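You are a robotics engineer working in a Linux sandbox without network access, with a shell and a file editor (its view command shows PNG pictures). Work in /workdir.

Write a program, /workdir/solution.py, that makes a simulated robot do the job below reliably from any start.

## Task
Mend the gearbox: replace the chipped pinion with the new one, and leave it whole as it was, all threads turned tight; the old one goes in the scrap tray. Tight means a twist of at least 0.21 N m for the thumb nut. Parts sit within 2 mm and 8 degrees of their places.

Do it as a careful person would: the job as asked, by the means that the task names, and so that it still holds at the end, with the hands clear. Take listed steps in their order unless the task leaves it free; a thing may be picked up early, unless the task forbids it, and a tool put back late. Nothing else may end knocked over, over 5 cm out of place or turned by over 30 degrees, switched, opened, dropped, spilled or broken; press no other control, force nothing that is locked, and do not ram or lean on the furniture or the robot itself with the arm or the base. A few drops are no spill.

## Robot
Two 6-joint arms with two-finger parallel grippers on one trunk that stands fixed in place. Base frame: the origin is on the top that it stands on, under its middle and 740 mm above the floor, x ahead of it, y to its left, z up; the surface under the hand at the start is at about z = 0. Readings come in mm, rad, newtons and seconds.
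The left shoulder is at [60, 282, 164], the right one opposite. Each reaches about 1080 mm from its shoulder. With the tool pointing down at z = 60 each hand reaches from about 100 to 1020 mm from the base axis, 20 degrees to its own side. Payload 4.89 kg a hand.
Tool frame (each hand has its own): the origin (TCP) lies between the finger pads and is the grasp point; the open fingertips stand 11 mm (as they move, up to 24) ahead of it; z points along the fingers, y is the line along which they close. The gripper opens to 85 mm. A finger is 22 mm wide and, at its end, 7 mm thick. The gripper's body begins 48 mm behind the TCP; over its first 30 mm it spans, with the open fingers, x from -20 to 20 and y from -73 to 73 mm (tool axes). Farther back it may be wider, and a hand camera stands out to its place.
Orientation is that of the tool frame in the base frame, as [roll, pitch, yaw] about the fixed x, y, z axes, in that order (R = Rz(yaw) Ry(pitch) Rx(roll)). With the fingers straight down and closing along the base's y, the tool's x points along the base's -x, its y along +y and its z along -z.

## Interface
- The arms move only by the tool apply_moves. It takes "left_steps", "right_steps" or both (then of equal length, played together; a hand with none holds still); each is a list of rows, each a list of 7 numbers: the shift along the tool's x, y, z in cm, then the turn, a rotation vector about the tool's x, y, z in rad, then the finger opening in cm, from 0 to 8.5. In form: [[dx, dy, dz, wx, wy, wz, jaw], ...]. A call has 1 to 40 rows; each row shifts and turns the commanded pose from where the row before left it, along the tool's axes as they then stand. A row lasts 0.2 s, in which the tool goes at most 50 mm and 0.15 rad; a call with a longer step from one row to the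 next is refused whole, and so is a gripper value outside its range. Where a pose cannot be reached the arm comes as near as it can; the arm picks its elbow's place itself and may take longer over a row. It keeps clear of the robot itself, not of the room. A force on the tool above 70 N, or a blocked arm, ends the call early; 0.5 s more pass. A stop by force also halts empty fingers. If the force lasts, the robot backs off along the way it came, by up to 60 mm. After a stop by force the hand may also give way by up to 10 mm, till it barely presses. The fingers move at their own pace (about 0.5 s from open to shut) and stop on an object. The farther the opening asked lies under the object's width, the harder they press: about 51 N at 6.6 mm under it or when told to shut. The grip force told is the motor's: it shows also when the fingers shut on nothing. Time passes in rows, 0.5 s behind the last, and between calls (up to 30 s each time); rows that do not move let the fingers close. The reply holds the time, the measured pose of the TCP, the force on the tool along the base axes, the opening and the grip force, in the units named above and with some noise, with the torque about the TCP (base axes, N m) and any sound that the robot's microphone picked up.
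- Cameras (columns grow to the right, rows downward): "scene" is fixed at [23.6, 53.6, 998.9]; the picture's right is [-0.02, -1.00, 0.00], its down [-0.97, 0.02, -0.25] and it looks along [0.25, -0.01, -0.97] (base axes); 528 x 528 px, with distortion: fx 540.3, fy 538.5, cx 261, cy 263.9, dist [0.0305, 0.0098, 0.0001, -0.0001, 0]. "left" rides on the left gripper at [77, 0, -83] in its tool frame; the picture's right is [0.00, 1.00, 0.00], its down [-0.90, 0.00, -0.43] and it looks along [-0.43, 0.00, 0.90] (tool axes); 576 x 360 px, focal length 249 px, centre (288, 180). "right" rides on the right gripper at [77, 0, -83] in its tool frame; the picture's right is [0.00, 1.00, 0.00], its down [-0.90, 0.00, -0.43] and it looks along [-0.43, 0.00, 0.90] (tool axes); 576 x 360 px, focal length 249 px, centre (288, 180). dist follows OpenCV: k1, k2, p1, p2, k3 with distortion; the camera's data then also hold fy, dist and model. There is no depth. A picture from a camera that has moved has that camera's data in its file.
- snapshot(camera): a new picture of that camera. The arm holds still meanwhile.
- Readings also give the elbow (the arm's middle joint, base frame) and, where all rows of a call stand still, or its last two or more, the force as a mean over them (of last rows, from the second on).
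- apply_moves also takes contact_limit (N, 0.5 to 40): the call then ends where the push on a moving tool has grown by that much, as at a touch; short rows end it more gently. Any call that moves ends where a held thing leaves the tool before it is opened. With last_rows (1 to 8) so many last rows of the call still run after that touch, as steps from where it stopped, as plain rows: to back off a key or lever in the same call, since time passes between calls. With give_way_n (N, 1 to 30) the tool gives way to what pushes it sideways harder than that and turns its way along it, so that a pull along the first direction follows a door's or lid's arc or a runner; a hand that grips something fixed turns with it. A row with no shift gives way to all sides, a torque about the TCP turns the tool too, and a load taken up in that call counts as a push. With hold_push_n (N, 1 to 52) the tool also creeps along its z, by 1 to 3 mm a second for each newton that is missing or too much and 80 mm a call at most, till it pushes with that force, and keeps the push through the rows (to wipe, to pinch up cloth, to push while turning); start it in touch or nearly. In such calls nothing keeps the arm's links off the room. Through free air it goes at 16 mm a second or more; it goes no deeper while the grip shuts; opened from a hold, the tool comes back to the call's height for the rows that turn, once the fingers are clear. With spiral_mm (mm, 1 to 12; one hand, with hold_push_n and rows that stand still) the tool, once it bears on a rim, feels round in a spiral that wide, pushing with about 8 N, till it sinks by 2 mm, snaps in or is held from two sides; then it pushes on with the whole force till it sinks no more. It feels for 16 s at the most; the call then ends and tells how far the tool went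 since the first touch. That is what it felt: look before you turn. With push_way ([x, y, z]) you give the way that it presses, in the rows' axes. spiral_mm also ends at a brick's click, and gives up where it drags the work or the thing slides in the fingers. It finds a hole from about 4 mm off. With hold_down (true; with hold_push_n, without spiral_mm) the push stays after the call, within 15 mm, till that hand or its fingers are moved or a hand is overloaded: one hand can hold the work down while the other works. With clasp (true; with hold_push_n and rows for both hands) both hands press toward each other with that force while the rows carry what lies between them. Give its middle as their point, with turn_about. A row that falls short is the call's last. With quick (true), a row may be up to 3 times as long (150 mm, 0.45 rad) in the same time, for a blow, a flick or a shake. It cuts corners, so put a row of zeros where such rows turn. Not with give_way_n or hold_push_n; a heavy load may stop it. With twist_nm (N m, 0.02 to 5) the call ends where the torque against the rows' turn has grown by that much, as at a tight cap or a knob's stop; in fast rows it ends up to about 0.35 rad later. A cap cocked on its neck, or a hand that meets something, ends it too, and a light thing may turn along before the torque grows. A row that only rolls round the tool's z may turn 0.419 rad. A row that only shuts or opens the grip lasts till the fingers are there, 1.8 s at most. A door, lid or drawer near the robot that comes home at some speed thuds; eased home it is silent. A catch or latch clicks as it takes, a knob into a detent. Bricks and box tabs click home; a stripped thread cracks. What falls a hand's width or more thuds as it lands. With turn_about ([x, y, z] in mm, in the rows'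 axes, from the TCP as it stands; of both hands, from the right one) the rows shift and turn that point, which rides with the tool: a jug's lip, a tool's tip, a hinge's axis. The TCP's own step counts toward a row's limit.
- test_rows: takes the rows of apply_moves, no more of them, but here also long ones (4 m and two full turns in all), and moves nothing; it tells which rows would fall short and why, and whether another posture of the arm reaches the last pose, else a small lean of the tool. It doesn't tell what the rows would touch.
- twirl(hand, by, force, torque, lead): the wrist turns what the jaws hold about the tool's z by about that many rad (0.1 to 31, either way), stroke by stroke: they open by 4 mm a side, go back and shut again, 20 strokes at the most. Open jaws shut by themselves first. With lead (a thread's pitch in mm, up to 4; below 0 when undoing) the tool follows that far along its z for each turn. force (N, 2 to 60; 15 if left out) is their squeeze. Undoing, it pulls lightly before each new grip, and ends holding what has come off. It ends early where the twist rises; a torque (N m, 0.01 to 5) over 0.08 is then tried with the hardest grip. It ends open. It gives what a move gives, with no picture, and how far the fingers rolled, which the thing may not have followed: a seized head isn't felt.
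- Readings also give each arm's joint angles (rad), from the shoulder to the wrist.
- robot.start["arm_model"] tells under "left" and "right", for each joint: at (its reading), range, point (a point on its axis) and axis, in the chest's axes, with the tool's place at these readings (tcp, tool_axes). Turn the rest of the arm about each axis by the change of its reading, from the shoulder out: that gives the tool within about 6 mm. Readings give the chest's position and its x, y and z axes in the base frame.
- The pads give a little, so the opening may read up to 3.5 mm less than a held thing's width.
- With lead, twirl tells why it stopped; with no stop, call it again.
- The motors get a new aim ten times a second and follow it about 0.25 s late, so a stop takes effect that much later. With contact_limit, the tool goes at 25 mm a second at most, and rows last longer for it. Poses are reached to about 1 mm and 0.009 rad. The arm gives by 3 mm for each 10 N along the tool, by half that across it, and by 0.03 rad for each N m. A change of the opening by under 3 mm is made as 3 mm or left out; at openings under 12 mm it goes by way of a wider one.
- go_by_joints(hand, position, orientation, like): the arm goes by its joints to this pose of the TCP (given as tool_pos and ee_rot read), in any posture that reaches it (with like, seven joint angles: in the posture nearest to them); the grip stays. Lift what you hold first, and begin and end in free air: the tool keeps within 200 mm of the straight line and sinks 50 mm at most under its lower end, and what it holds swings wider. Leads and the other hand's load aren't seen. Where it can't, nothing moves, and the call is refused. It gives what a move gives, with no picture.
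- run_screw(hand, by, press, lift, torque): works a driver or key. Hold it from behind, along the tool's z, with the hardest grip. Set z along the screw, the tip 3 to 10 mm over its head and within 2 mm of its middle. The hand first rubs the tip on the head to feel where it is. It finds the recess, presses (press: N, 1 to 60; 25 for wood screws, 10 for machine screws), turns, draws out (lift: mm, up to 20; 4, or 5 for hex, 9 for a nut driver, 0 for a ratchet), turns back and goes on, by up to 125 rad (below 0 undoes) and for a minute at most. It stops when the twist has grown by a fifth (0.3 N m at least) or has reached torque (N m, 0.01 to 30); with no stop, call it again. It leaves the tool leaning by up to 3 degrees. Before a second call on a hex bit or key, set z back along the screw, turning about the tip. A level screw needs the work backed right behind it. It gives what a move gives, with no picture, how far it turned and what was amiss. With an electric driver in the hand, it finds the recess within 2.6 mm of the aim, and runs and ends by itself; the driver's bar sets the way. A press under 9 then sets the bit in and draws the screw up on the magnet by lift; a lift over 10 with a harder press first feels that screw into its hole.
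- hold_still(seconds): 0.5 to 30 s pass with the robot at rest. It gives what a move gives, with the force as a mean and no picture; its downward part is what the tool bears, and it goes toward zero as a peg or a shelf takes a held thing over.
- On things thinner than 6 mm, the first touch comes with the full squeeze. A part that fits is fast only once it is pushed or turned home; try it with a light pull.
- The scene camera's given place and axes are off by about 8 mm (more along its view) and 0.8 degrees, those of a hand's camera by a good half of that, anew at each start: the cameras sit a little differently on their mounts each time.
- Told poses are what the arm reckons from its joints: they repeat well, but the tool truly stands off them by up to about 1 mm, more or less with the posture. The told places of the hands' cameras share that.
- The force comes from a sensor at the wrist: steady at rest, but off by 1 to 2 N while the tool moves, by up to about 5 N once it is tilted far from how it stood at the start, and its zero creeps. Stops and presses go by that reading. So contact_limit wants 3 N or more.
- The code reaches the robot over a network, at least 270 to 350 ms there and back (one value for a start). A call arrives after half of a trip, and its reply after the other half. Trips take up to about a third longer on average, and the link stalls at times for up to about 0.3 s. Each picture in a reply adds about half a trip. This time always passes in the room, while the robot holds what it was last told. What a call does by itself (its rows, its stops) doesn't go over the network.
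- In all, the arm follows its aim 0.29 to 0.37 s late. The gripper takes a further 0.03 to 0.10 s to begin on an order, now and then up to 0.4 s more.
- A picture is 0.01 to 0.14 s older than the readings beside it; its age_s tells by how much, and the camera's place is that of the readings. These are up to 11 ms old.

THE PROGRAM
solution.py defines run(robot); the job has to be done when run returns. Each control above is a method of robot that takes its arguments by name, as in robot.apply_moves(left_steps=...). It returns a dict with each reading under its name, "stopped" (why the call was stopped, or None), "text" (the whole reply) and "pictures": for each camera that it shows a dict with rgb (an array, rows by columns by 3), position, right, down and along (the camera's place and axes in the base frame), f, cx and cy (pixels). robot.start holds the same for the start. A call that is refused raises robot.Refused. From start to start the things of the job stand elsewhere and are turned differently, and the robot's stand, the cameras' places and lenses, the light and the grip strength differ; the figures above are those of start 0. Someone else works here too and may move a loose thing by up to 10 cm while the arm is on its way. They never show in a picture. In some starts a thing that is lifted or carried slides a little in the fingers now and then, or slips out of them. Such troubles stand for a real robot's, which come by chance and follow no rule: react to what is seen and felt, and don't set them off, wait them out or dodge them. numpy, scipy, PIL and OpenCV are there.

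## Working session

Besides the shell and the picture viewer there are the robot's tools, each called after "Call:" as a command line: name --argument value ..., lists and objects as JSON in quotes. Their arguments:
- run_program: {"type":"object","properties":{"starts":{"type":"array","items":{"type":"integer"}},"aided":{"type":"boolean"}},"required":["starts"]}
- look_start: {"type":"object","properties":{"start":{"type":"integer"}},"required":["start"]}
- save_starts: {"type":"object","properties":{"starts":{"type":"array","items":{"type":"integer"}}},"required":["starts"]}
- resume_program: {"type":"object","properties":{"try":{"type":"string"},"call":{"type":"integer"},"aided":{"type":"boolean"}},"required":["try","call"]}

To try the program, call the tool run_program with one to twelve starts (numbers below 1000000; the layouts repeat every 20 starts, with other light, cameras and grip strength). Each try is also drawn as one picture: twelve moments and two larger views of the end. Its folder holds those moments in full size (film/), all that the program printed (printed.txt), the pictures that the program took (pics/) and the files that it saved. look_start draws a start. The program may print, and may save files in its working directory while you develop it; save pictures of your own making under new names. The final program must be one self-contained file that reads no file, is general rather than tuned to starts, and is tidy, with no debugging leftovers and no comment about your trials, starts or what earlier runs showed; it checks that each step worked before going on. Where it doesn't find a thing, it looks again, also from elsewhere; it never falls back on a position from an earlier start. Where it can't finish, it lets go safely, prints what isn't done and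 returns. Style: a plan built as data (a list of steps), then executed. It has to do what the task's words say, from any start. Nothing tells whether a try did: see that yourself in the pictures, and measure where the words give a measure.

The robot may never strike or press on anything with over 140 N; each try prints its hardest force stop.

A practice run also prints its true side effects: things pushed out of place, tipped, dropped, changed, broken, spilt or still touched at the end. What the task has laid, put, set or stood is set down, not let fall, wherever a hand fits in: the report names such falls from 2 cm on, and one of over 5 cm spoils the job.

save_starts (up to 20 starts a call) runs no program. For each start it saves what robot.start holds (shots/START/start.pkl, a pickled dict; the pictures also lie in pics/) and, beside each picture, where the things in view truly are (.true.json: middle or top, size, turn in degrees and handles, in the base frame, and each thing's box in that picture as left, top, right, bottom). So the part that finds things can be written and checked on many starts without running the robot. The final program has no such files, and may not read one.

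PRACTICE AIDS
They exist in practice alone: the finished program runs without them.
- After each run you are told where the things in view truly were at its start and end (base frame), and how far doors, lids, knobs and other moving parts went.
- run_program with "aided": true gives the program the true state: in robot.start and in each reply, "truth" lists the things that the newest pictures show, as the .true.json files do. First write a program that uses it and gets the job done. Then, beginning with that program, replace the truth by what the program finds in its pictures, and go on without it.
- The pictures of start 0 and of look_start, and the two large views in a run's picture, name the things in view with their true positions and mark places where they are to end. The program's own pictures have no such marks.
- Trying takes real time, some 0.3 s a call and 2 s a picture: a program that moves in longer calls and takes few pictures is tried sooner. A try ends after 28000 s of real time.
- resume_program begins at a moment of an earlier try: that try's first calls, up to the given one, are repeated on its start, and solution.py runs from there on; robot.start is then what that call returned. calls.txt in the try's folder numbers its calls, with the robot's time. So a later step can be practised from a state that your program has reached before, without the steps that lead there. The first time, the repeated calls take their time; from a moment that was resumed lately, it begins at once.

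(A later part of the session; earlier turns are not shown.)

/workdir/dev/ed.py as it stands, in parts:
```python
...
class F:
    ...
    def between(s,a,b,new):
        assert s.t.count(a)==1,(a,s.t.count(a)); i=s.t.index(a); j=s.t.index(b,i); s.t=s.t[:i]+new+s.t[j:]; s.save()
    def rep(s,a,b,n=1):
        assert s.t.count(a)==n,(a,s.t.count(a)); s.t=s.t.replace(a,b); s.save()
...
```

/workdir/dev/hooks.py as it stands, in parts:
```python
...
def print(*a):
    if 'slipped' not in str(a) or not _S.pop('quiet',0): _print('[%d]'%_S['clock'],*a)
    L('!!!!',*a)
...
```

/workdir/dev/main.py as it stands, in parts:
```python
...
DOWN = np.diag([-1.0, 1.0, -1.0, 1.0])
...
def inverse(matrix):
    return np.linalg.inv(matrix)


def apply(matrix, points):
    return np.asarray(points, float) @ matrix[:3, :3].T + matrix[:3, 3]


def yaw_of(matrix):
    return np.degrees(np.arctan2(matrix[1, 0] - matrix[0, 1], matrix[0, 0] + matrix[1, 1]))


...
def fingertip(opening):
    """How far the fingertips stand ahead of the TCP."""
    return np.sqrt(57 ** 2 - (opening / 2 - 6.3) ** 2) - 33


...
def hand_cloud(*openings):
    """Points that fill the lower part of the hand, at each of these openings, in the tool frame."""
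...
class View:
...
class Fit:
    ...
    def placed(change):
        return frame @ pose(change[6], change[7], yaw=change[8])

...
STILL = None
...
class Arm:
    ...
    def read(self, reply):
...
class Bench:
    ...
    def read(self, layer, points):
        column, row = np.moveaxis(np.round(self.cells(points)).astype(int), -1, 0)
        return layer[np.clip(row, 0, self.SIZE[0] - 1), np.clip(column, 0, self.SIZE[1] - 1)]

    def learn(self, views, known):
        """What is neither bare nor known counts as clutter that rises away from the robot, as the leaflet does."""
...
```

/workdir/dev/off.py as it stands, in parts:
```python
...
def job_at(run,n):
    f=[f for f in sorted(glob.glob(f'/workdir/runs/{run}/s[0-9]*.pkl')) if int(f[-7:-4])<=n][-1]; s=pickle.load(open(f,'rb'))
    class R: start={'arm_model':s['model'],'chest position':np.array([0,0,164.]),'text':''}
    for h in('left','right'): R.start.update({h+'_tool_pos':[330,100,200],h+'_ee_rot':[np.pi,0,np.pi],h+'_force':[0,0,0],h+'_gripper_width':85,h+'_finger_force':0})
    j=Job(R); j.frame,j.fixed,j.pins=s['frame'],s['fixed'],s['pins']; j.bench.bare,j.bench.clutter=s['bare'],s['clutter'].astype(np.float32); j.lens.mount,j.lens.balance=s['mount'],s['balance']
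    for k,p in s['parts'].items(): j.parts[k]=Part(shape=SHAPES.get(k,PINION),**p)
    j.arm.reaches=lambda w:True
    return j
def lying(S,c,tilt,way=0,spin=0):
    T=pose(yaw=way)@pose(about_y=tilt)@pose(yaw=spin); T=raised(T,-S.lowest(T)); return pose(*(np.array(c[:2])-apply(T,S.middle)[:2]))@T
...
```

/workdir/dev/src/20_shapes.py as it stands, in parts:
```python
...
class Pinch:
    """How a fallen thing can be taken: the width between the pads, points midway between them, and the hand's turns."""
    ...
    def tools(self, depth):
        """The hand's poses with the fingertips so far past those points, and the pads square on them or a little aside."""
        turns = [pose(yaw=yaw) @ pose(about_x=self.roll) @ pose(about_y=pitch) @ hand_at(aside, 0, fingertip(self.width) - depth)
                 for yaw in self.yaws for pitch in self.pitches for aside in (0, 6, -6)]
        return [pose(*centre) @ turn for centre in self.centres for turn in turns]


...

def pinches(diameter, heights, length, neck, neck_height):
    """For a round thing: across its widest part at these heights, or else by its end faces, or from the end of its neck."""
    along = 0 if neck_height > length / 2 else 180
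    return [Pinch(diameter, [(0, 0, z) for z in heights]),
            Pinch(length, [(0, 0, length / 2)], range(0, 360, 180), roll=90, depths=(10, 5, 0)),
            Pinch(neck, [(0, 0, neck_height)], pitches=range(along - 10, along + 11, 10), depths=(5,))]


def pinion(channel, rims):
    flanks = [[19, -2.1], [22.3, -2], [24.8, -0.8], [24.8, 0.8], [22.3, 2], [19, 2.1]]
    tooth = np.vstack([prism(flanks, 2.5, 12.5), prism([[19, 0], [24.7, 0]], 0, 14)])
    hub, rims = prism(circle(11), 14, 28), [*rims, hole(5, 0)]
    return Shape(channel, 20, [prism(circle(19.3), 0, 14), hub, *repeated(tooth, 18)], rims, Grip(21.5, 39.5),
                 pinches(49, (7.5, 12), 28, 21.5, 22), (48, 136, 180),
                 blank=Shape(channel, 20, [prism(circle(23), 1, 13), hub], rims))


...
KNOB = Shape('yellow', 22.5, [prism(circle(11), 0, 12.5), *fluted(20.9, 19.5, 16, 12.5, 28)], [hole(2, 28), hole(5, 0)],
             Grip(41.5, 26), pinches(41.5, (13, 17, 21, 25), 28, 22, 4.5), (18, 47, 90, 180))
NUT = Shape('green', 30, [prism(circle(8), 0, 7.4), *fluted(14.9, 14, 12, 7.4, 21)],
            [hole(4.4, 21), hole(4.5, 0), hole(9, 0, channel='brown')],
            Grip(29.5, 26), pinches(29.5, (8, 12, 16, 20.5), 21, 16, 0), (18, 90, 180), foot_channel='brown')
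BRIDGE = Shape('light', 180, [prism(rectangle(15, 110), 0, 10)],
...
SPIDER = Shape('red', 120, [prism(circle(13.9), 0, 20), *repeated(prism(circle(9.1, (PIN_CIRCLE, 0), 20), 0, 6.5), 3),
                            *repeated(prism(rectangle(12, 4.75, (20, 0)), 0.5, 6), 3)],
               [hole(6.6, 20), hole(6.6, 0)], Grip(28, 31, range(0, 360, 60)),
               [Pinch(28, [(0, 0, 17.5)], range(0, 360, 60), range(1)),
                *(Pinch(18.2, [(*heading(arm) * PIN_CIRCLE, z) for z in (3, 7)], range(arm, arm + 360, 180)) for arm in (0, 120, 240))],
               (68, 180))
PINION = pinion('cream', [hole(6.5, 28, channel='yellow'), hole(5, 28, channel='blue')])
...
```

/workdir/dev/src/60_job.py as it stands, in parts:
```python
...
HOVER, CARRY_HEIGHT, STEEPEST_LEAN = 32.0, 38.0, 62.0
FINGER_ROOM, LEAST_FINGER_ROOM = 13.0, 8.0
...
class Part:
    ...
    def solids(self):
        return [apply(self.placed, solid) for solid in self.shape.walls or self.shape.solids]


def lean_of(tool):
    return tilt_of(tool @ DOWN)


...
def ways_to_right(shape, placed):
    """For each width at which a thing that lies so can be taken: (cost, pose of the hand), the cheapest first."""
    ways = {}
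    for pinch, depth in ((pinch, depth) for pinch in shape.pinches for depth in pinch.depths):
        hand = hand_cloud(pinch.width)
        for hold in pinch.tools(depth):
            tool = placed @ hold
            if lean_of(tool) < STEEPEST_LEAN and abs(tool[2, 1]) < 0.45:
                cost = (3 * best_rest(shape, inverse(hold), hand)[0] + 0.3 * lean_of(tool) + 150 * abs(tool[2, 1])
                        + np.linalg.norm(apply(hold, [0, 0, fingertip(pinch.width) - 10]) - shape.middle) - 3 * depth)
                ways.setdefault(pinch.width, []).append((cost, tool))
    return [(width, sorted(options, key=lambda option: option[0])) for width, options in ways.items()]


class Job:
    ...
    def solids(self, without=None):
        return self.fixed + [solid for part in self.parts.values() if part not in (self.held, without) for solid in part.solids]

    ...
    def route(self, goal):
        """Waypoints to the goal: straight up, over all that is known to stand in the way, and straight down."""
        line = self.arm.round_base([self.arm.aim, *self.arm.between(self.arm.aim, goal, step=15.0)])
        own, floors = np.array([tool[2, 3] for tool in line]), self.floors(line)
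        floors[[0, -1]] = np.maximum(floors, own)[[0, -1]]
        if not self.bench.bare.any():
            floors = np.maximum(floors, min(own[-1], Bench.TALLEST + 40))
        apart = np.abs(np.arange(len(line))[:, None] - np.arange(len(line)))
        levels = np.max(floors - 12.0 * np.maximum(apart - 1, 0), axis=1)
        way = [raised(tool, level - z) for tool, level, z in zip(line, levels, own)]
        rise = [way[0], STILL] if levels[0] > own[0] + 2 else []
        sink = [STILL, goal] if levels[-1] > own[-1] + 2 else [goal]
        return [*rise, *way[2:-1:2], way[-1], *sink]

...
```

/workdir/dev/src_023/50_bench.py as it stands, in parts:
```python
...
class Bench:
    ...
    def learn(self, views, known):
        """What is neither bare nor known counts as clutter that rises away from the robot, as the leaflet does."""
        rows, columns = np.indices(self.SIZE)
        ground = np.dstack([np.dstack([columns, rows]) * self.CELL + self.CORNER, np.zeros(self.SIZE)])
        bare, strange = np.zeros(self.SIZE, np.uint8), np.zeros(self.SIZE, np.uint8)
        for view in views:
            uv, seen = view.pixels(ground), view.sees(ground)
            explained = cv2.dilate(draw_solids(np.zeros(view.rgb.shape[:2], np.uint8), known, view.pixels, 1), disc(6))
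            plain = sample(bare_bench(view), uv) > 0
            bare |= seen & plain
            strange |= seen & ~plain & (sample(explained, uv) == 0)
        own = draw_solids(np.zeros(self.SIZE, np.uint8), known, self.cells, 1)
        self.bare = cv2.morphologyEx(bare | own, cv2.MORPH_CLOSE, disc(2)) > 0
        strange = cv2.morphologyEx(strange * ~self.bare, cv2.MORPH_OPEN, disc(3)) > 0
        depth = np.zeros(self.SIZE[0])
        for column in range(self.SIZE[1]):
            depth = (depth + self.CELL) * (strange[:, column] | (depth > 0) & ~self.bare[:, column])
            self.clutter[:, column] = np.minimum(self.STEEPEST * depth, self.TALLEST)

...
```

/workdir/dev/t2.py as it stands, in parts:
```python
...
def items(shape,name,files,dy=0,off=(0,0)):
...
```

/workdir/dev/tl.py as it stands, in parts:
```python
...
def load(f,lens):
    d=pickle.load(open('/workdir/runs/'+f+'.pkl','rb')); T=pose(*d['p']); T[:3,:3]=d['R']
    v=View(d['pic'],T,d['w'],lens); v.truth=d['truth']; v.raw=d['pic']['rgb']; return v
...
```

View /tmp/m1.png

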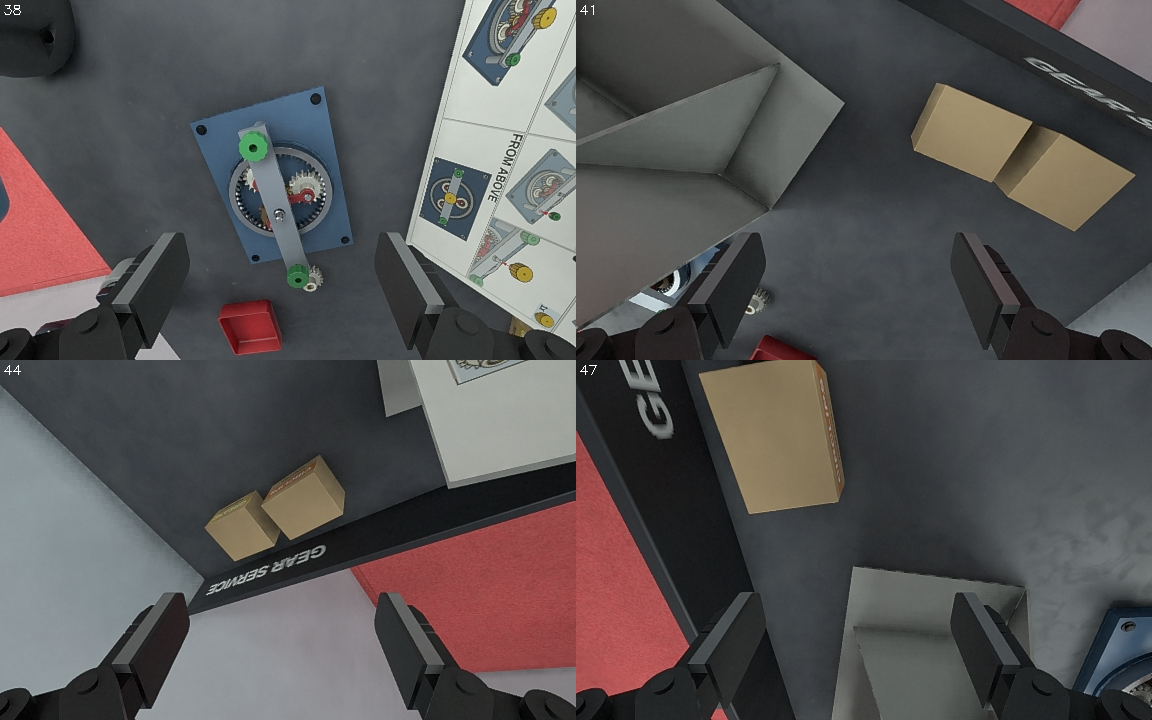

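View /tmp/m2.png

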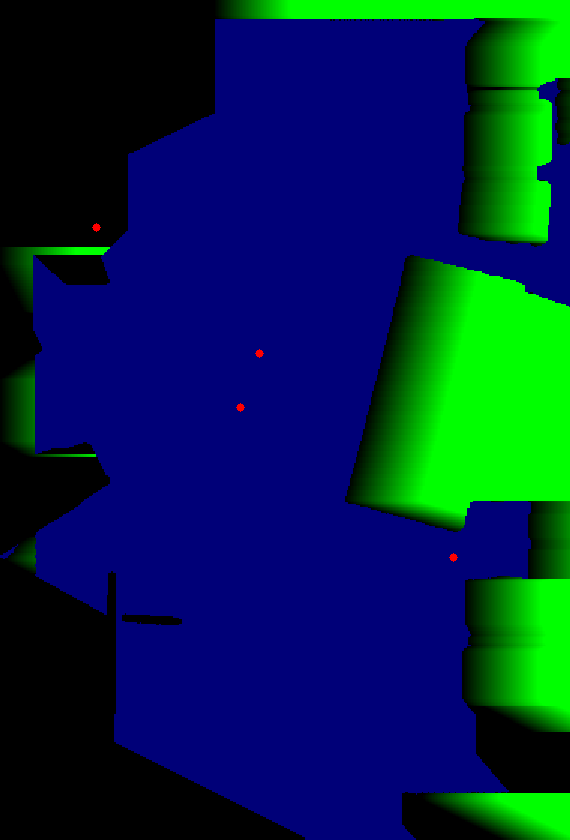

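```bash
cd /workdir/dev; cat > te.py <<'E'
from ed import *
f=F('50_bench.py')
f.rep("""            depth = (depth + self.CELL) * (strange[:, column] | (depth > 0) & ~self.bare[:, column])
""","""            inside = strange[:, column] | (depth > 0) & ~self.bare[:, column]
            beside = np.maximum(np.roll(depth, 1), np.roll(depth, -1)) - 0.4 * self.CELL
            depth = (np.maximum(depth, beside) + self.CELL) * inside
""")
f=F('60_job.py')
f.rep("""        sink = [STILL, goal] if levels[-1] > own[-1] + 2 else [goal]
""","""        sink = [STILL, *self.arm.between(way[-1], goal, step=10.0)] if levels[-1] > own[-1] + 2 else [goal]
""")
E
cat ed.py; python3 te.py; grep -n "beside = np.max\|sink = " src/*; cat t23.py
```

```text
def sub(f,a,b,n=1):
    s=open('/workdir/dev/src/'+f).read(); assert s.count(a)==n,(f,a,s.count(a)); open('/workdir/dev/src/'+f,'w').write(s.replace(a,b))
class F:
    def __init__(s,f): s.f='src/'+f; s.t=open(s.f).read()
    def between(s,a,b,new):
        assert s.t.count(a)==1,(a,s.t.count(a)); i=s.t.index(a); j=s.t.index(b,i); s.t=s.t[:i]+new+s.t[j:]; s.save()
    def rep(s,a,b,n=1):
        assert s.t.count(a)==n,(a,s.t.count(a)); s.t=s.t.replace(a,b); s.save()
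    def save(s): open(s.f,'w').write(s.t)
src/50_bench.py:37:            beside = np.maximum(np.roll(depth, 1), np.roll(depth, -1)) - 0.4 * self.CELL
src/60_job.py:258:        sink = [STILL, *self.arm.between(way[-1], goal, step=10.0)] if levels[-1] > own[-1] + 2 else [goal]
exec(open('/workdir/dev/off.py').read())
def at(j,name,local,z,tilt,way=0):
    p=j.parts[name]; c=apply(j.pins[0]@pose(-37.5),[*local,0]); T=lying(p.shape,c,tilt,way); p.placed=raised(T,z); p.lost=False; return p
j=job_at('023_start49',98); j.fixed=j.fixed[:-6]+j.fixed[-6::2]; gap=(41*.5,41*.866)
for name,z,tilt,way in [('knob',17.5,0,0),('knob',30,180,0),('knob',22,47,0),('knob',24,90,60),('left nut',16,0,0),('left nut',16,180,0),('left nut',16,90,60),('left nut',16,90,150),('left nut',16,46,0)]:
    keep=j.parts[name].placed; p=at(j,name,gap,z,tilt,way); print(name,tilt,plan(j,p)); p.placed=keep
p=j.parts['chipped pinion']
for c,z,tilt,way in [((312,84),16,0,0),((311,85),18,22,0),((311,85),18,22,90),((311,85),18,22,200),((311,85),16,180,0),((311,85),22,140,0)]:
    p.placed=raised(lying(CHIPPED,c,tilt,way),z); print('chipped',tilt,plan(j,p))
```

```bash
cd /workdir/dev; cat build.sh; ./build.sh hooks.py >/dev/null; cat > t30.py <<'E'
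exec(open('/workdir/dev/off.py').read())
def vw(run,n,L):
    d=pickle.load(open(f'/workdir/runs/{run}/v{n:03d}.pkl','rb')); pic=dict(d['pic']); pic['rgb']=cv2.imdecode(d['jpg'],-1)
    return View(pic,d['tool'],d['w'],L)
ims=[]
for run in sys.argv[1:]:
    j=job_at(run,17); old=j.bench.clutter.copy()
    ns=sorted(int(f[-7:-4]) for f in glob.glob(f'/workdir/runs/{run}/v*.pkl'))[:7]
    j.bench.learn([vw(run,n,j.lens) for n in ns],j.solids())
    im=np.dstack([j.bench.bare*90,np.clip(j.bench.clutter*.9,0,255),np.clip((j.bench.clutter-old)*3,0,255)]).astype(np.uint8)
    ims.append(im[::-1])
cv2.imwrite('/tmp/m2.png',np.hstack(ims))
E
python3 t30.py 024_start33 024_start34 024_start37 024_start45
```

```text
#!/bin/bash
cd /workdir/dev; cat src/*.py > main.py; cat main.py "$@" > ../solution.py; python3 -c "exec(open('/workdir/solution.py').read())"; rm -f log.txt; wc -l main.py
```

View /tmp/m2.png

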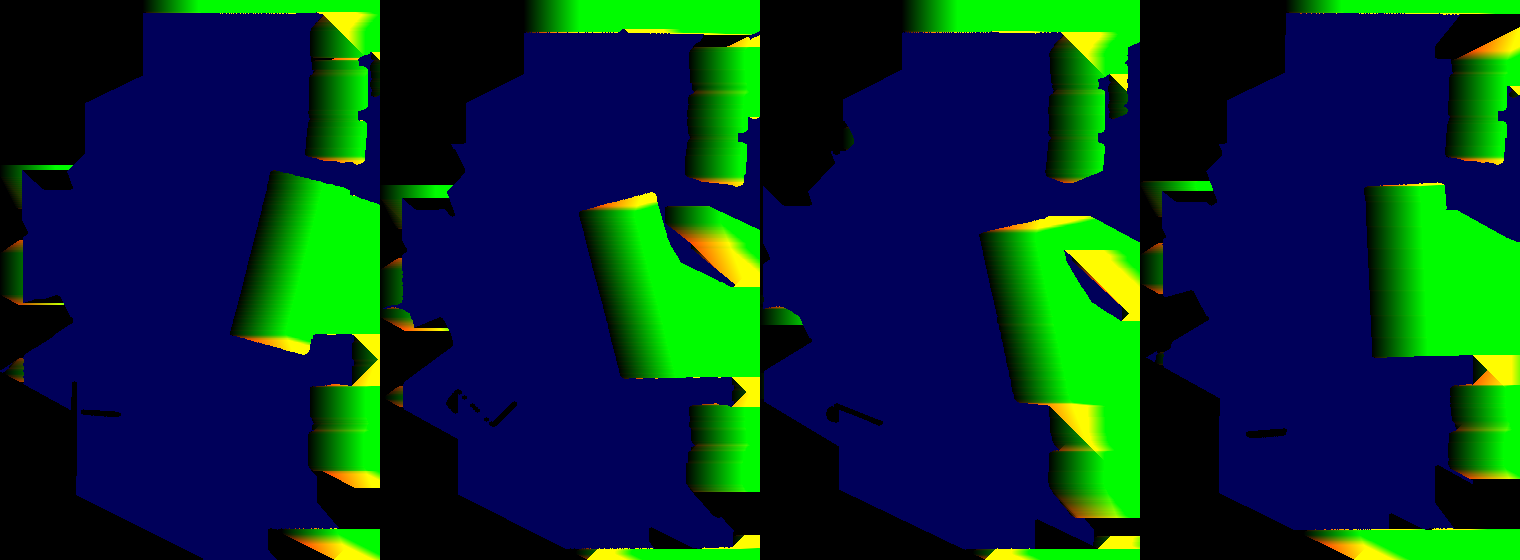

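```bash
cd /workdir/dev; python3 t23.py; grep -n "!!!!\|examine" ../runs/023_start49/log.txt | cut -c1-220 | head -20
```

```text
knob 0 w42 lean-10 tip [ 3.4  5.9 21.1] -> tilt 0 lean-10 fall -0.0 at [565. 345.] 6.9s
knob 180 w42 lean-20 tip [-4.5  7.8 20.3] -> tilt 98 lean+62 fall -0.0 at [367.  578.1] 8.1s
knob 47 w42 lean+19 tip [-2.6  0.7 17.7] -> tilt 0 lean-30 fall -0.0 at [550. 585.] 2.7s
knob 90 w42 lean+10 tip [ 4.9 -0.  25.9] -> tilt 47 lean+53 fall 0.0 at [438.9 639.9] 4.1s
left nut 0 DRAG 6.4s
left nut 180 DRAG 6.9s
left nut 90 DRAG 2.4s
left nut 90 DRAG 1.8s
left nut 46 DRAG 2.7s
chipped 0 DRAG 3.8s
chipped 22 w22 lean+22 tip [ 0.  0. 17.] -> tilt 0 lean-0 fall -0.0 at [310. -45.] 3.8s
chipped 22 w22 lean+16 tip [-3.6 -3.6 16. ] -> tilt 0 lean-10 fall -0.0 at [ 340. -210.] 3.6s
chipped 22 w22 lean-22 tip [-3.   5.2 17. ] -> tilt 0 lean-0 fall -0.0 at [460. 450.] 3.8s
chipped 180 DRAG 3.5s
chipped 140 DRAG 1.8s
127:!!!! Could not put the chipped pinion in the scrap tray: the chipped pinion has slipped out of the fingers.
139:    = examine chipped pinion False (268.6 32.8 0.0 y0.0 t0.0) mid [268.6  32.8  14. ]  score 0.37 
148:    = examine chipped pinion True (311.9 90.6 25.3 y-8.1 t21.7) mid [311.3  85.4  38.3]  score 0.69 
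149:!!!! drag chipped pinion
160:    = examine chipped pinion False (311.9 90.6 25.3 y-8.1 t21.7) mid [311.3  85.4  38.3]  score 0.56 
169:    = examine chipped pinion False (311.9 90.6 25.3 y-8.1 t21.7) mid [311.3  85.4  38.3]  score 0.31 
178:    = examine chipped pinion False (311.9 90.6 25.3 y-8.1 t21.7) mid [311.3  85.4  38.3]  score 0.35 
199:!!!! Could not put the chipped pinion in the scrap tray: the chipped pinion is not to be seen.
211:    = examine chipped pinion False (311.9 90.6 25.3 y-8.1 t21.7) mid [311.3  85.4  38.3]  score 0.6 
220:    = examine chipped pinion False (311.9 90.6 25.3 y-8.1 t21.7) mid [311.3  85.4  38.3]  score 0.3 
229:    = examine chipped pinion False (311.9 90.6 25.3 y-8.1 t21.7) mid [311.3  85.4  38.3]  score 0.36 
250:!!!! Could not put the chipped pinion in the scrap tray: the chipped pinion is not to be seen.
262:    = examine chipped pinion False (311.9 90.6 25.3 y-8.1 t21.7) mid [311.3  85.4  38.3]  score 0.57 
271:    = examine chipped pinion False (311.9 90.6 25.3 y-8.1 t21.7) mid [311.3  85.4  38.3]  score 0.3 
280:    = examine chipped pinion False (311.9 90.6 25.3 y-8.1 t21.7) mid [311.3  85.4  38.3]  score 0.38 
301:!!!! Could not put the chipped pinion in the scrap tray: the chipped pinion is not to be seen.
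304:!!!! Not done: put the chipped pinion in the scrap tray; put the new pinion in; put the spider back; put the bridge back; screw the left nut on; turn the left nut tight; screw the right nut on; turn the right nut tig
```

```bash
cd /workdir/dev; cat > te.py <<'E'
from ed import *
f=F('20_shapes.py')
f.rep("def pinches(diameter, heights, length, neck, neck_height):","def pinches(diameter, heights, length, neck, neck_heights):")
f.rep("along = 0 if neck_height > length / 2 else 180","along = 0 if neck_heights[0] > length / 2 else 180")
f.rep("Pinch(neck, [(0, 0, neck_height)],","Pinch(neck, [(0, 0, z) for z in neck_heights],")
f.rep("pinches(49, (7.5, 12), 28, 21.5, 22)","pinches(49, (3, 7.5, 12), 28, 21.5, (22, 25.5))")
f.rep("28, 22, 4.5)","28, 22, (4.5,))")
f.rep("21, 16, 0)","21, 16, (0,))")
E
python3 te.py; ./build.sh hooks.py; python3 t23.py | tail -6; python3 t19.py | head -40
```

```text
1500 main.py
chipped 0 w22 lean+0 tip [ 3.  -5.2 20.5] -> tilt 0 lean+0 fall 0.0 at [310. -45.] 5.7s
chipped 22 w22 lean+32 tip [-0.9  0.  20.6] -> tilt 0 lean+10 fall 0.0 at [ 340. -210.] 6.0s
chipped 22 w22 lean+16 tip [-3.6 -3.6 16. ] -> tilt 0 lean-10 fall -0.0 at [190. -75.] 5.6s
chipped 22 w22 lean-22 tip [-3.   5.2 17. ] -> tilt 0 lean-0 fall -0.0 at [460. 450.] 5.6s
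chipped 180 w49 lean+0 tip [-3.  -5.2  8. ] -> tilt 136 lean-44 fall 0.0 at [125.1  81.6] 11.8s
chipped 140 DRAG 2.7s
new pinion 137 0 
    w49 lean-37 -> tilt 38 lean+62 fall 0.0 at [166.4 -75. ] 2.6s
new pinion 137 90 
    w49 lean+10 -> tilt 136 lean+4 fall 0.0 at [ 226.9 -126.9] 8.5s
    w49 lean-36 -> tilt 38 lean+62 fall -0.0 at [ 292.8 -203.3] 2.4s
new pinion 137 180 
    w49 lean-47 -> tilt 28 lean+62 fall 0.0 at [471.7 440.7] 2.6s
new pinion 137 270 
    w49 lean+49 -> tilt 46 lean-44 fall -0.0 at [ 390.3 -282.4] 2.6s
new pinion 180 30 
    w49 lean+0 -> tilt 136 lean-44 fall -0.0 at [301.6 -49.9] 11.7s
    w49 lean-4 -> tilt 136 lean-4 fall 0.0 at [315.3  15. ] 8.6s
    w49 lean+6 -> tilt 136 lean+6 fall -0.0 at [450.3 660. ] 8.6s
    w49 lean-4 -> tilt 136 lean-4 fall 0.0 at [345.3 660. ] 8.4s
    w49 lean-48 -> tilt 28 lean+62 fall 0.0 at [273.7 646.7] 2.3s
right nut 180 30 
    w16 lean-0 -> tilt 180 lean+0 fall 0.0 at [235. -45.] 16.0s
    w30 lean+50 -> tilt 90 lean-40 fall -0.0 at [ 92.6 -67.6] 11.8s
    w30 lean-30 -> tilt 0 lean+60 fall 0.0 at [ 100. -135.] 2.3s
knob 180 30 
    w42 lean+50 -> tilt 90 lean-40 fall -0.0 at [ 295. -134.] 8.3s
    w42 lean-30 -> tilt 0 lean+60 fall 0.0 at [ 505. -150.] 2.3s
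spider 180 30 
    w18 lean+0 -> tilt 180 lean+0 fall 0.0 at [ 385. -150.] 4.6s
    w18 lean-10 -> tilt 180 lean-10 fall 0.0 at [ 325. -285.] 4.9s
    w18 lean+0 -> tilt 180 lean+0 fall 0.0 at [ 490. -300.] 4.6s
    w18 lean-10 -> tilt 180 lean-10 fall 0.0 at [505. 585.] 4.2s
    w18 lean+60 -> tilt 59 lean-61 fall 0.0 at [526.4 690. ] 1.1s
knob 47 30 
    w42 lean+3 -> tilt 0 lean+50 fall 0.0 at [ 430. -210.] 3.4s
right nut 90 30 
    w30 lean-40 -> tilt 0 lean+50 fall -0.0 at [325. 270.] 2.5s
```

```bash
cd /workdir/dev; cat t19.py; cat x4.py; cat x3.py
```

```text
exec(open('/workdir/dev/off.py').read())
j=job_at('021_start1',228)
def seq(j,name,c,tilt,way):
    p=j.parts[name]; keep=p.placed; p.placed=lying(p.shape,c,tilt,way); p.lost=False; out=[]
    for k in range(5):
        last={}
        s=plan(j,p); out.append(s)
        if 'DRAG' in s or '->' not in s: break
        p.placed=LAST[0]
        if tilt_of(p.placed)<p.shape.rests[0]: break
    print(name,tilt,way,'\n    '+'\n    '.join(out)); p.placed=keep
LAST=[0]
_plan=plan
def plan(j,p):
    out=[]; j.move=lambda *a,**k:True; j.play=lambda *a,**k:True
    def seize(part,tool,width): j.held,part.grasp,part.width=part,inverse(tool)@part.placed,width; j.arm.tool=j.arm.aim=tool; out.append('w%.0f lean%+.0f'%(width,lean_of(tool)*np.sign(tool[2,0])))
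    def set_down(placed): t=placed@inverse(j.held.grasp); LAST[0]=placed; out.append('-> tilt %.0f lean%+.0f fall %.1f at %s'%(tilt_of(placed),lean_of(t)*np.sign(t[2,0]),j.held.shape.lowest(placed),placed[:2,3])); j.held=None
    j.seize,j.set_down=seize,set_down; j.drag_clear=lambda part:out.append('DRAG'); t0=time.time()
    try: j.stand_up(p)
    except Trouble as e: out.append(str(e)); j.held=None
    return ' '.join(out)+' %.1fs'%(time.time()-t0)
for way in (0,90,180,270):
    seq(j,'new pinion',(205,-53),137,way)
for name,tilt in (('new pinion',180),('right nut',180),('knob',180),('spider',180),('knob',47),('right nut',90)): seq(j,name,(190,-70),tilt,30)

# ---- deliberate straight drops above the gearbox
_mv=Job.move; _R={}
def _move(self,waypoints,step=40.0,**o):
    if 'rng' not in _R: _R['rng']=np.random.default_rng(int(abs(self.robot.start['left_tool_pos'][0]*1000+self.robot.start['right_tool_pos'][1]*77))+SEED); _R['done']=set()
    rng=_R['rng']; p=self.held
    if p and step==32.0 and not p.lost and _S['step'] not in _R['done'] and not _S['step'].startswith('fetch'):
        _R['done'].add(_S['step'])
        W=[self.arm.aim]
        for w in waypoints:
            if w is not None: W+=self.arm.between(W[-1],w,4.0)
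        near=[k for k,w in enumerate(W) if np.linalg.norm(w[:2,3]-self.frame[:2,3])<115 and np.linalg.norm(w[:2,3]-p.seat[:2,3])>5]
        if near and rng.random()<P_DROP.get(p.name,0.25):
            t=W[rng.choice(near)]
            _mv(self,self.route(t),step); self.arm.jaw=p.width+12; v=rng.uniform(-5,5,2)
            self.arm.play([self.arm.row((*v,0))]*2+[self.arm.row()]*3); L('DROPPED',p.name,_d(t@DOWN)); _S['quiet']=1
            self.arm.stopped='left the tool'; self.check_held()
    return _mv(self,waypoints,step,**o)
Job.move=_move
P_DROP,SEED={'knob':.5,'chipped pinion':.7,'new pinion':.7,'spider':.4,'bridge':.3},0

# ---- deliberate drops during carries
_mv=Job.move; _R={}
def _move(self,waypoints,step=40.0,**o):
    if 'rng' not in _R: _R['rng']=np.random.default_rng(int(abs(self.robot.start['left_tool_pos'][0]*1000+self.robot.start['right_tool_pos'][1]*77))+SEED); _R['done']=set()
    rng=_R['rng']; p=self.held
    if p and step==32.0 and not p.lost and _S['step'] not in _R['done'] and len(waypoints)>3:
        _R['done'].add(_S['step'])
        if rng.random()<P_DROP:
            W=[w for w in waypoints if w is not None]; k=rng.integers(1,len(W)-1); t=W[k]
            lean=rng.uniform(0,50) if p.shape is not BRIDGE else rng.uniform(0,10)
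            t=self.above_all(raised(t,rng.uniform(0,25))@pose(about_y=-lean if rng.random()<.7 else lean*.6))
            if self.arm.reaches(self.route(t)):
                _mv(self,self.route(t),step); self.arm.jaw=p.width+25; v=rng.uniform(-12,12,2)
                self.arm.play([self.arm.row((*v,0))]*2+[self.arm.row()]*3); L('DROPPED',p.name,_d(t@DOWN)); _S['quiet']=1
                self.arm.stopped='left the tool'; self.check_held()
    return _mv(self,waypoints,step,**o)
Job.move=_move
P_DROP,SEED=0.3,1
```

```bash
cd /workdir/dev; cat > t31.py <<'E'
exec(open('/workdir/dev/off.py').read())
j=job_at('021_start1',228)
print({k:p.placed[:2,3] for k,p in j.parts.items()})
for S,tilt in ((PINION,136),(SPIDER,180),(NUT,180)):
    T=lying(S,(0,0),tilt,0)
    for width,options in ways_to_right(S,T):
        print(width,len(options))
        for c,t in options[:14]:
            pts=apply(t,hand_cloud(width,width+8))
            print('   cost %.0f lean %+.0f yaw %.0f low %.1f tip'%(c,lean_of(t)*np.sign(t[2,0]),yaw_of(t@DOWN),pts[:,2].min()),apply(inverse(T)@t,[0,0,fingertip(width)]))
E
python3 t31.py
```

```text
{'knob': array([ 280.1, -120.6]), 'left nut': array([384.5, 479.3]), 'right nut': array([250.3, -60.4]), 'bridge': array([354.8, 570. ]), 'spider': array([ 385.5, -164.8]), 'tray': array([ 156.6, -209.2]), 'new pinion': array([172.6, -81.9]), 'chipped pinion': array([ 156.6, -209.2]), 'pinion 1': array([181.4, 152.3]), 'pinion 0': array([237.5, 119.6])}
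49 2160
   cost 61 lean -56 yaw -180 low -27.4 tip [10.9 -0.  11.7]
   cost 61 lean -56 yaw -180 low -25.7 tip [ 9.8 -0.  10.3]
   cost 63 lean -56 yaw -180 low -30.6 tip [10.9 -0.  16.2]
   cost 65 lean -56 yaw -180 low -24.2 tip [10.9 -0.   7.2]
   cost 68 lean -56 yaw -180 low -22.4 tip [ 9.8 -0.   5.8]
   cost 78 lean -56 yaw -180 low -20.7 tip [ 8.8 -0.   4.4]
   cost 78 lean -56 yaw -180 low -24.6 tip [ 6.  -0.  12.5]
   cost 79 lean -56 yaw -180 low -22.9 tip [ 4.9 -0.  11.1]
   cost 80 lean -56 yaw -180 low -21.4 tip [ 6. -0.  8.]
   cost 81 lean -56 yaw -180 low -27.8 tip [ 6. -0. 17.]
   cost 82 lean -56 yaw -180 low -19.6 tip [ 4.9 -0.   6.6]
   cost 84 lean -56 yaw -180 low -17.9 tip [ 3.9 -0.   5.2]
   cost 87 lean -46 yaw -180 low -4.7 tip [10.  -0.  13.5]
   cost 88 lean -58 yaw 175 low -33.8 tip [10.5  2.8 11.7]
18.2 936
   cost 215 lean -60 yaw -180 low -44.0 tip [43.2 -0.  17.2]
   cost 215 lean -60 yaw 60 low -44.0 tip [-21.6  37.4  17.2]
   cost 215 lean -60 yaw -60 low -44.0 tip [-21.6 -37.4  17.2]
   cost 216 lean -60 yaw 0 low -33.6 tip [25.8  0.   6.8]
   cost 216 lean -60 yaw -120 low -33.6 tip [-12.9  22.4   6.8]
   cost 216 lean -60 yaw 120 low -33.6 tip [-12.9 -22.4   6.8]
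   cost 217 lean -60 yaw 0 low -29.6 tip [25.8  0.   2.8]
   cost 217 lean -60 yaw -120 low -29.6 tip [-12.9  22.4   2.8]
   cost 217 lean -60 yaw 120 low -29.6 tip [-12.9 -22.4   2.8]
   cost 218 lean -60 yaw 0 low -38.8 tip [28.8  0.  12. ]
   cost 218 lean +60 yaw -180 low -2.0 tip [28.8  0.  12. ]
   cost 218 lean -60 yaw -120 low -38.8 tip [-14.4  25.   12. ]
   cost 218 lean +60 yaw 60 low -2.0 tip [-14.4  25.   12. ]
   cost 218 lean -60 yaw 120 low -38.8 tip [-14.4 -25.   12. ]
29.5 7488
   cost 268 lean +60 yaw 0 low -6.0 tip [ 8.7  0.  17. ]
   cost 268 lean -60 yaw 0 low -43.1 tip [-8.7  0.  17. ]
   cost 268 lean +60 yaw -30 low -6.0 tip [ 7.5  4.3 17. ]
   cost 268 lean -60 yaw -30 low -43.1 tip [-7.5 -4.3 17. ]
   cost 268 lean +60 yaw -60 low -6.0 tip [ 4.3  7.5 17. ]
   cost 268 lean -60 yaw -60 low -43.1 tip [-4.3 -7.5 17. ]
   cost 268 lean +60 yaw -90 low -6.0 tip [ 0.   8.7 17. ]
   cost 268 lean -60 yaw -90 low -43.1 tip [-0.  -8.7 17. ]
   cost 268 lean +60 yaw -120 low -6.0 tip [-4.3  7.5 17. ]
   cost 268 lean -60 yaw -120 low -43.1 tip [ 4.3 -7.5 17. ]
   cost 268 lean +60 yaw -150 low -6.0 tip [-7.5  4.3 17. ]
   cost 268 lean -60 yaw -150 low -43.1 tip [ 7.5 -4.3 17. ]
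   cost 268 lean +60 yaw -180 low -6.0 tip [-8.7  0.  17. ]
   cost 268 lean -60 yaw -180 low -43.1 tip [ 8.7 -0.  17. ]
16 216
   cost 540 lean -0 yaw 0 low 16.0 tip [-0.  0.  5.]
   cost 540 lean -0 yaw -15 low 16.0 tip [-0. -0.  5.]
   cost 540 lean -0 yaw -30 low 16.0 tip [-0. -0.  5.]
   cost 540 lean -0 yaw -45 low 16.0 tip [-0. -0.  5.]
   cost 540 lean -0 yaw -60 low 16.0 tip [-0. -0.  5.]
   cost 540 lean -0 yaw -75 low 16.0 tip [-0. -0.  5.]
   cost 540 lean -0 yaw -90 low 16.0 tip [-0. -0.  5.]
   cost 540 lean -0 yaw -120 low 16.0 tip [ 0. -0.  5.]
   cost 540 lean -0 yaw -135 low 16.0 tip [ 0. -0.  5.]
   cost 540 lean -0 yaw -150 low 16.0 tip [ 0. -0.  5.]
   cost 540 lean -0 yaw -165 low 16.0 tip [ 0. -0.  5.]
   cost 540 lean +0 yaw -180 low 16.0 tip [ 0. -0.  5.]
   cost 540 lean -0 yaw 150 low 16.0 tip [0. 0. 5.]
   cost 540 lean -0 yaw 135 low 16.0 tip [0. 0. 5.]
```

```bash
cd /workdir/dev; cat > te.py <<'E'
from ed import *
f=F('60_job.py')
f.rep("""        hand = hand_cloud(pinch.width)
        for hold in pinch.tools(depth):
            tool = placed @ hold
            if lean_of(tool) < STEEPEST_LEAN and abs(tool[2, 1]) < 0.45:
""","""        hand = hand_cloud(pinch.width, pinch.width + LEAST_FINGER_ROOM)
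        for hold in pinch.tools(depth):
            tool = placed @ hold
            if lean_of(tool) < STEEPEST_LEAN and abs(tool[2, 1]) < 0.45 and apply(tool, hand)[:, 2].min() > -0.5:
""")
E
python3 te.py; ./build.sh hooks.py; python3 t19.py | head -40
```

```text
1500 main.py
new pinion 137 0 
    w49 lean-37 -> tilt 38 lean+62 fall 0.0 at [166.4 -75. ] 2.9s
new pinion 137 90 
    w49 lean+10 -> tilt 136 lean+4 fall 0.0 at [ 213.1 -126.9] 4.3s
    w49 lean-36 -> tilt 38 lean+62 fall 0.0 at [ 292.8 -203.3] 2.8s
new pinion 137 180 
    w49 lean-47 -> tilt 28 lean+62 fall 0.0 at [471.7 440.7] 2.9s
new pinion 137 270 
    w49 lean+49 -> tilt 46 lean-44 fall -0.0 at [ 390.3 -282.4] 2.5s
new pinion 180 30 
    w49 lean+0 -> tilt 136 lean-44 fall -0.0 at [325.  320.3] 12.2s
    w49 lean-46 -> tilt 28 lean+62 fall 0.0 at [453.4 660. ] 2.8s
right nut 180 30 
    w16 lean-0 -> tilt 180 lean+0 fall 0.0 at [370. 645.] 8.5s
    w30 lean+60 -> tilt 90 lean-30 fall 0.0 at [287.6 652.4] 4.5s
    w30 lean-30 -> tilt 0 lean+60 fall 0.0 at [490. 510.] 2.0s
knob 180 30 
    w42 lean+50 -> tilt 90 lean-40 fall -0.0 at [ 295. -134.] 6.7s
    w42 lean-30 -> tilt 0 lean+60 fall 0.0 at [325. -30.] 2.8s
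spider 180 30 
    w18 lean+0 -> tilt 180 lean+0 fall 0.0 at [ 280. -300.] 4.9s
    w18 lean+60 -> tilt 58 lean-62 fall 0.0 at [ 410.8 -157.3] 1.2s
knob 47 30 
    w42 lean+3 -> tilt 0 lean+50 fall 0.0 at [ 505. -225.] 3.5s
right nut 90 30 
    w30 lean-40 -> tilt 0 lean+50 fall -0.0 at [250. -60.] 1.9s
```

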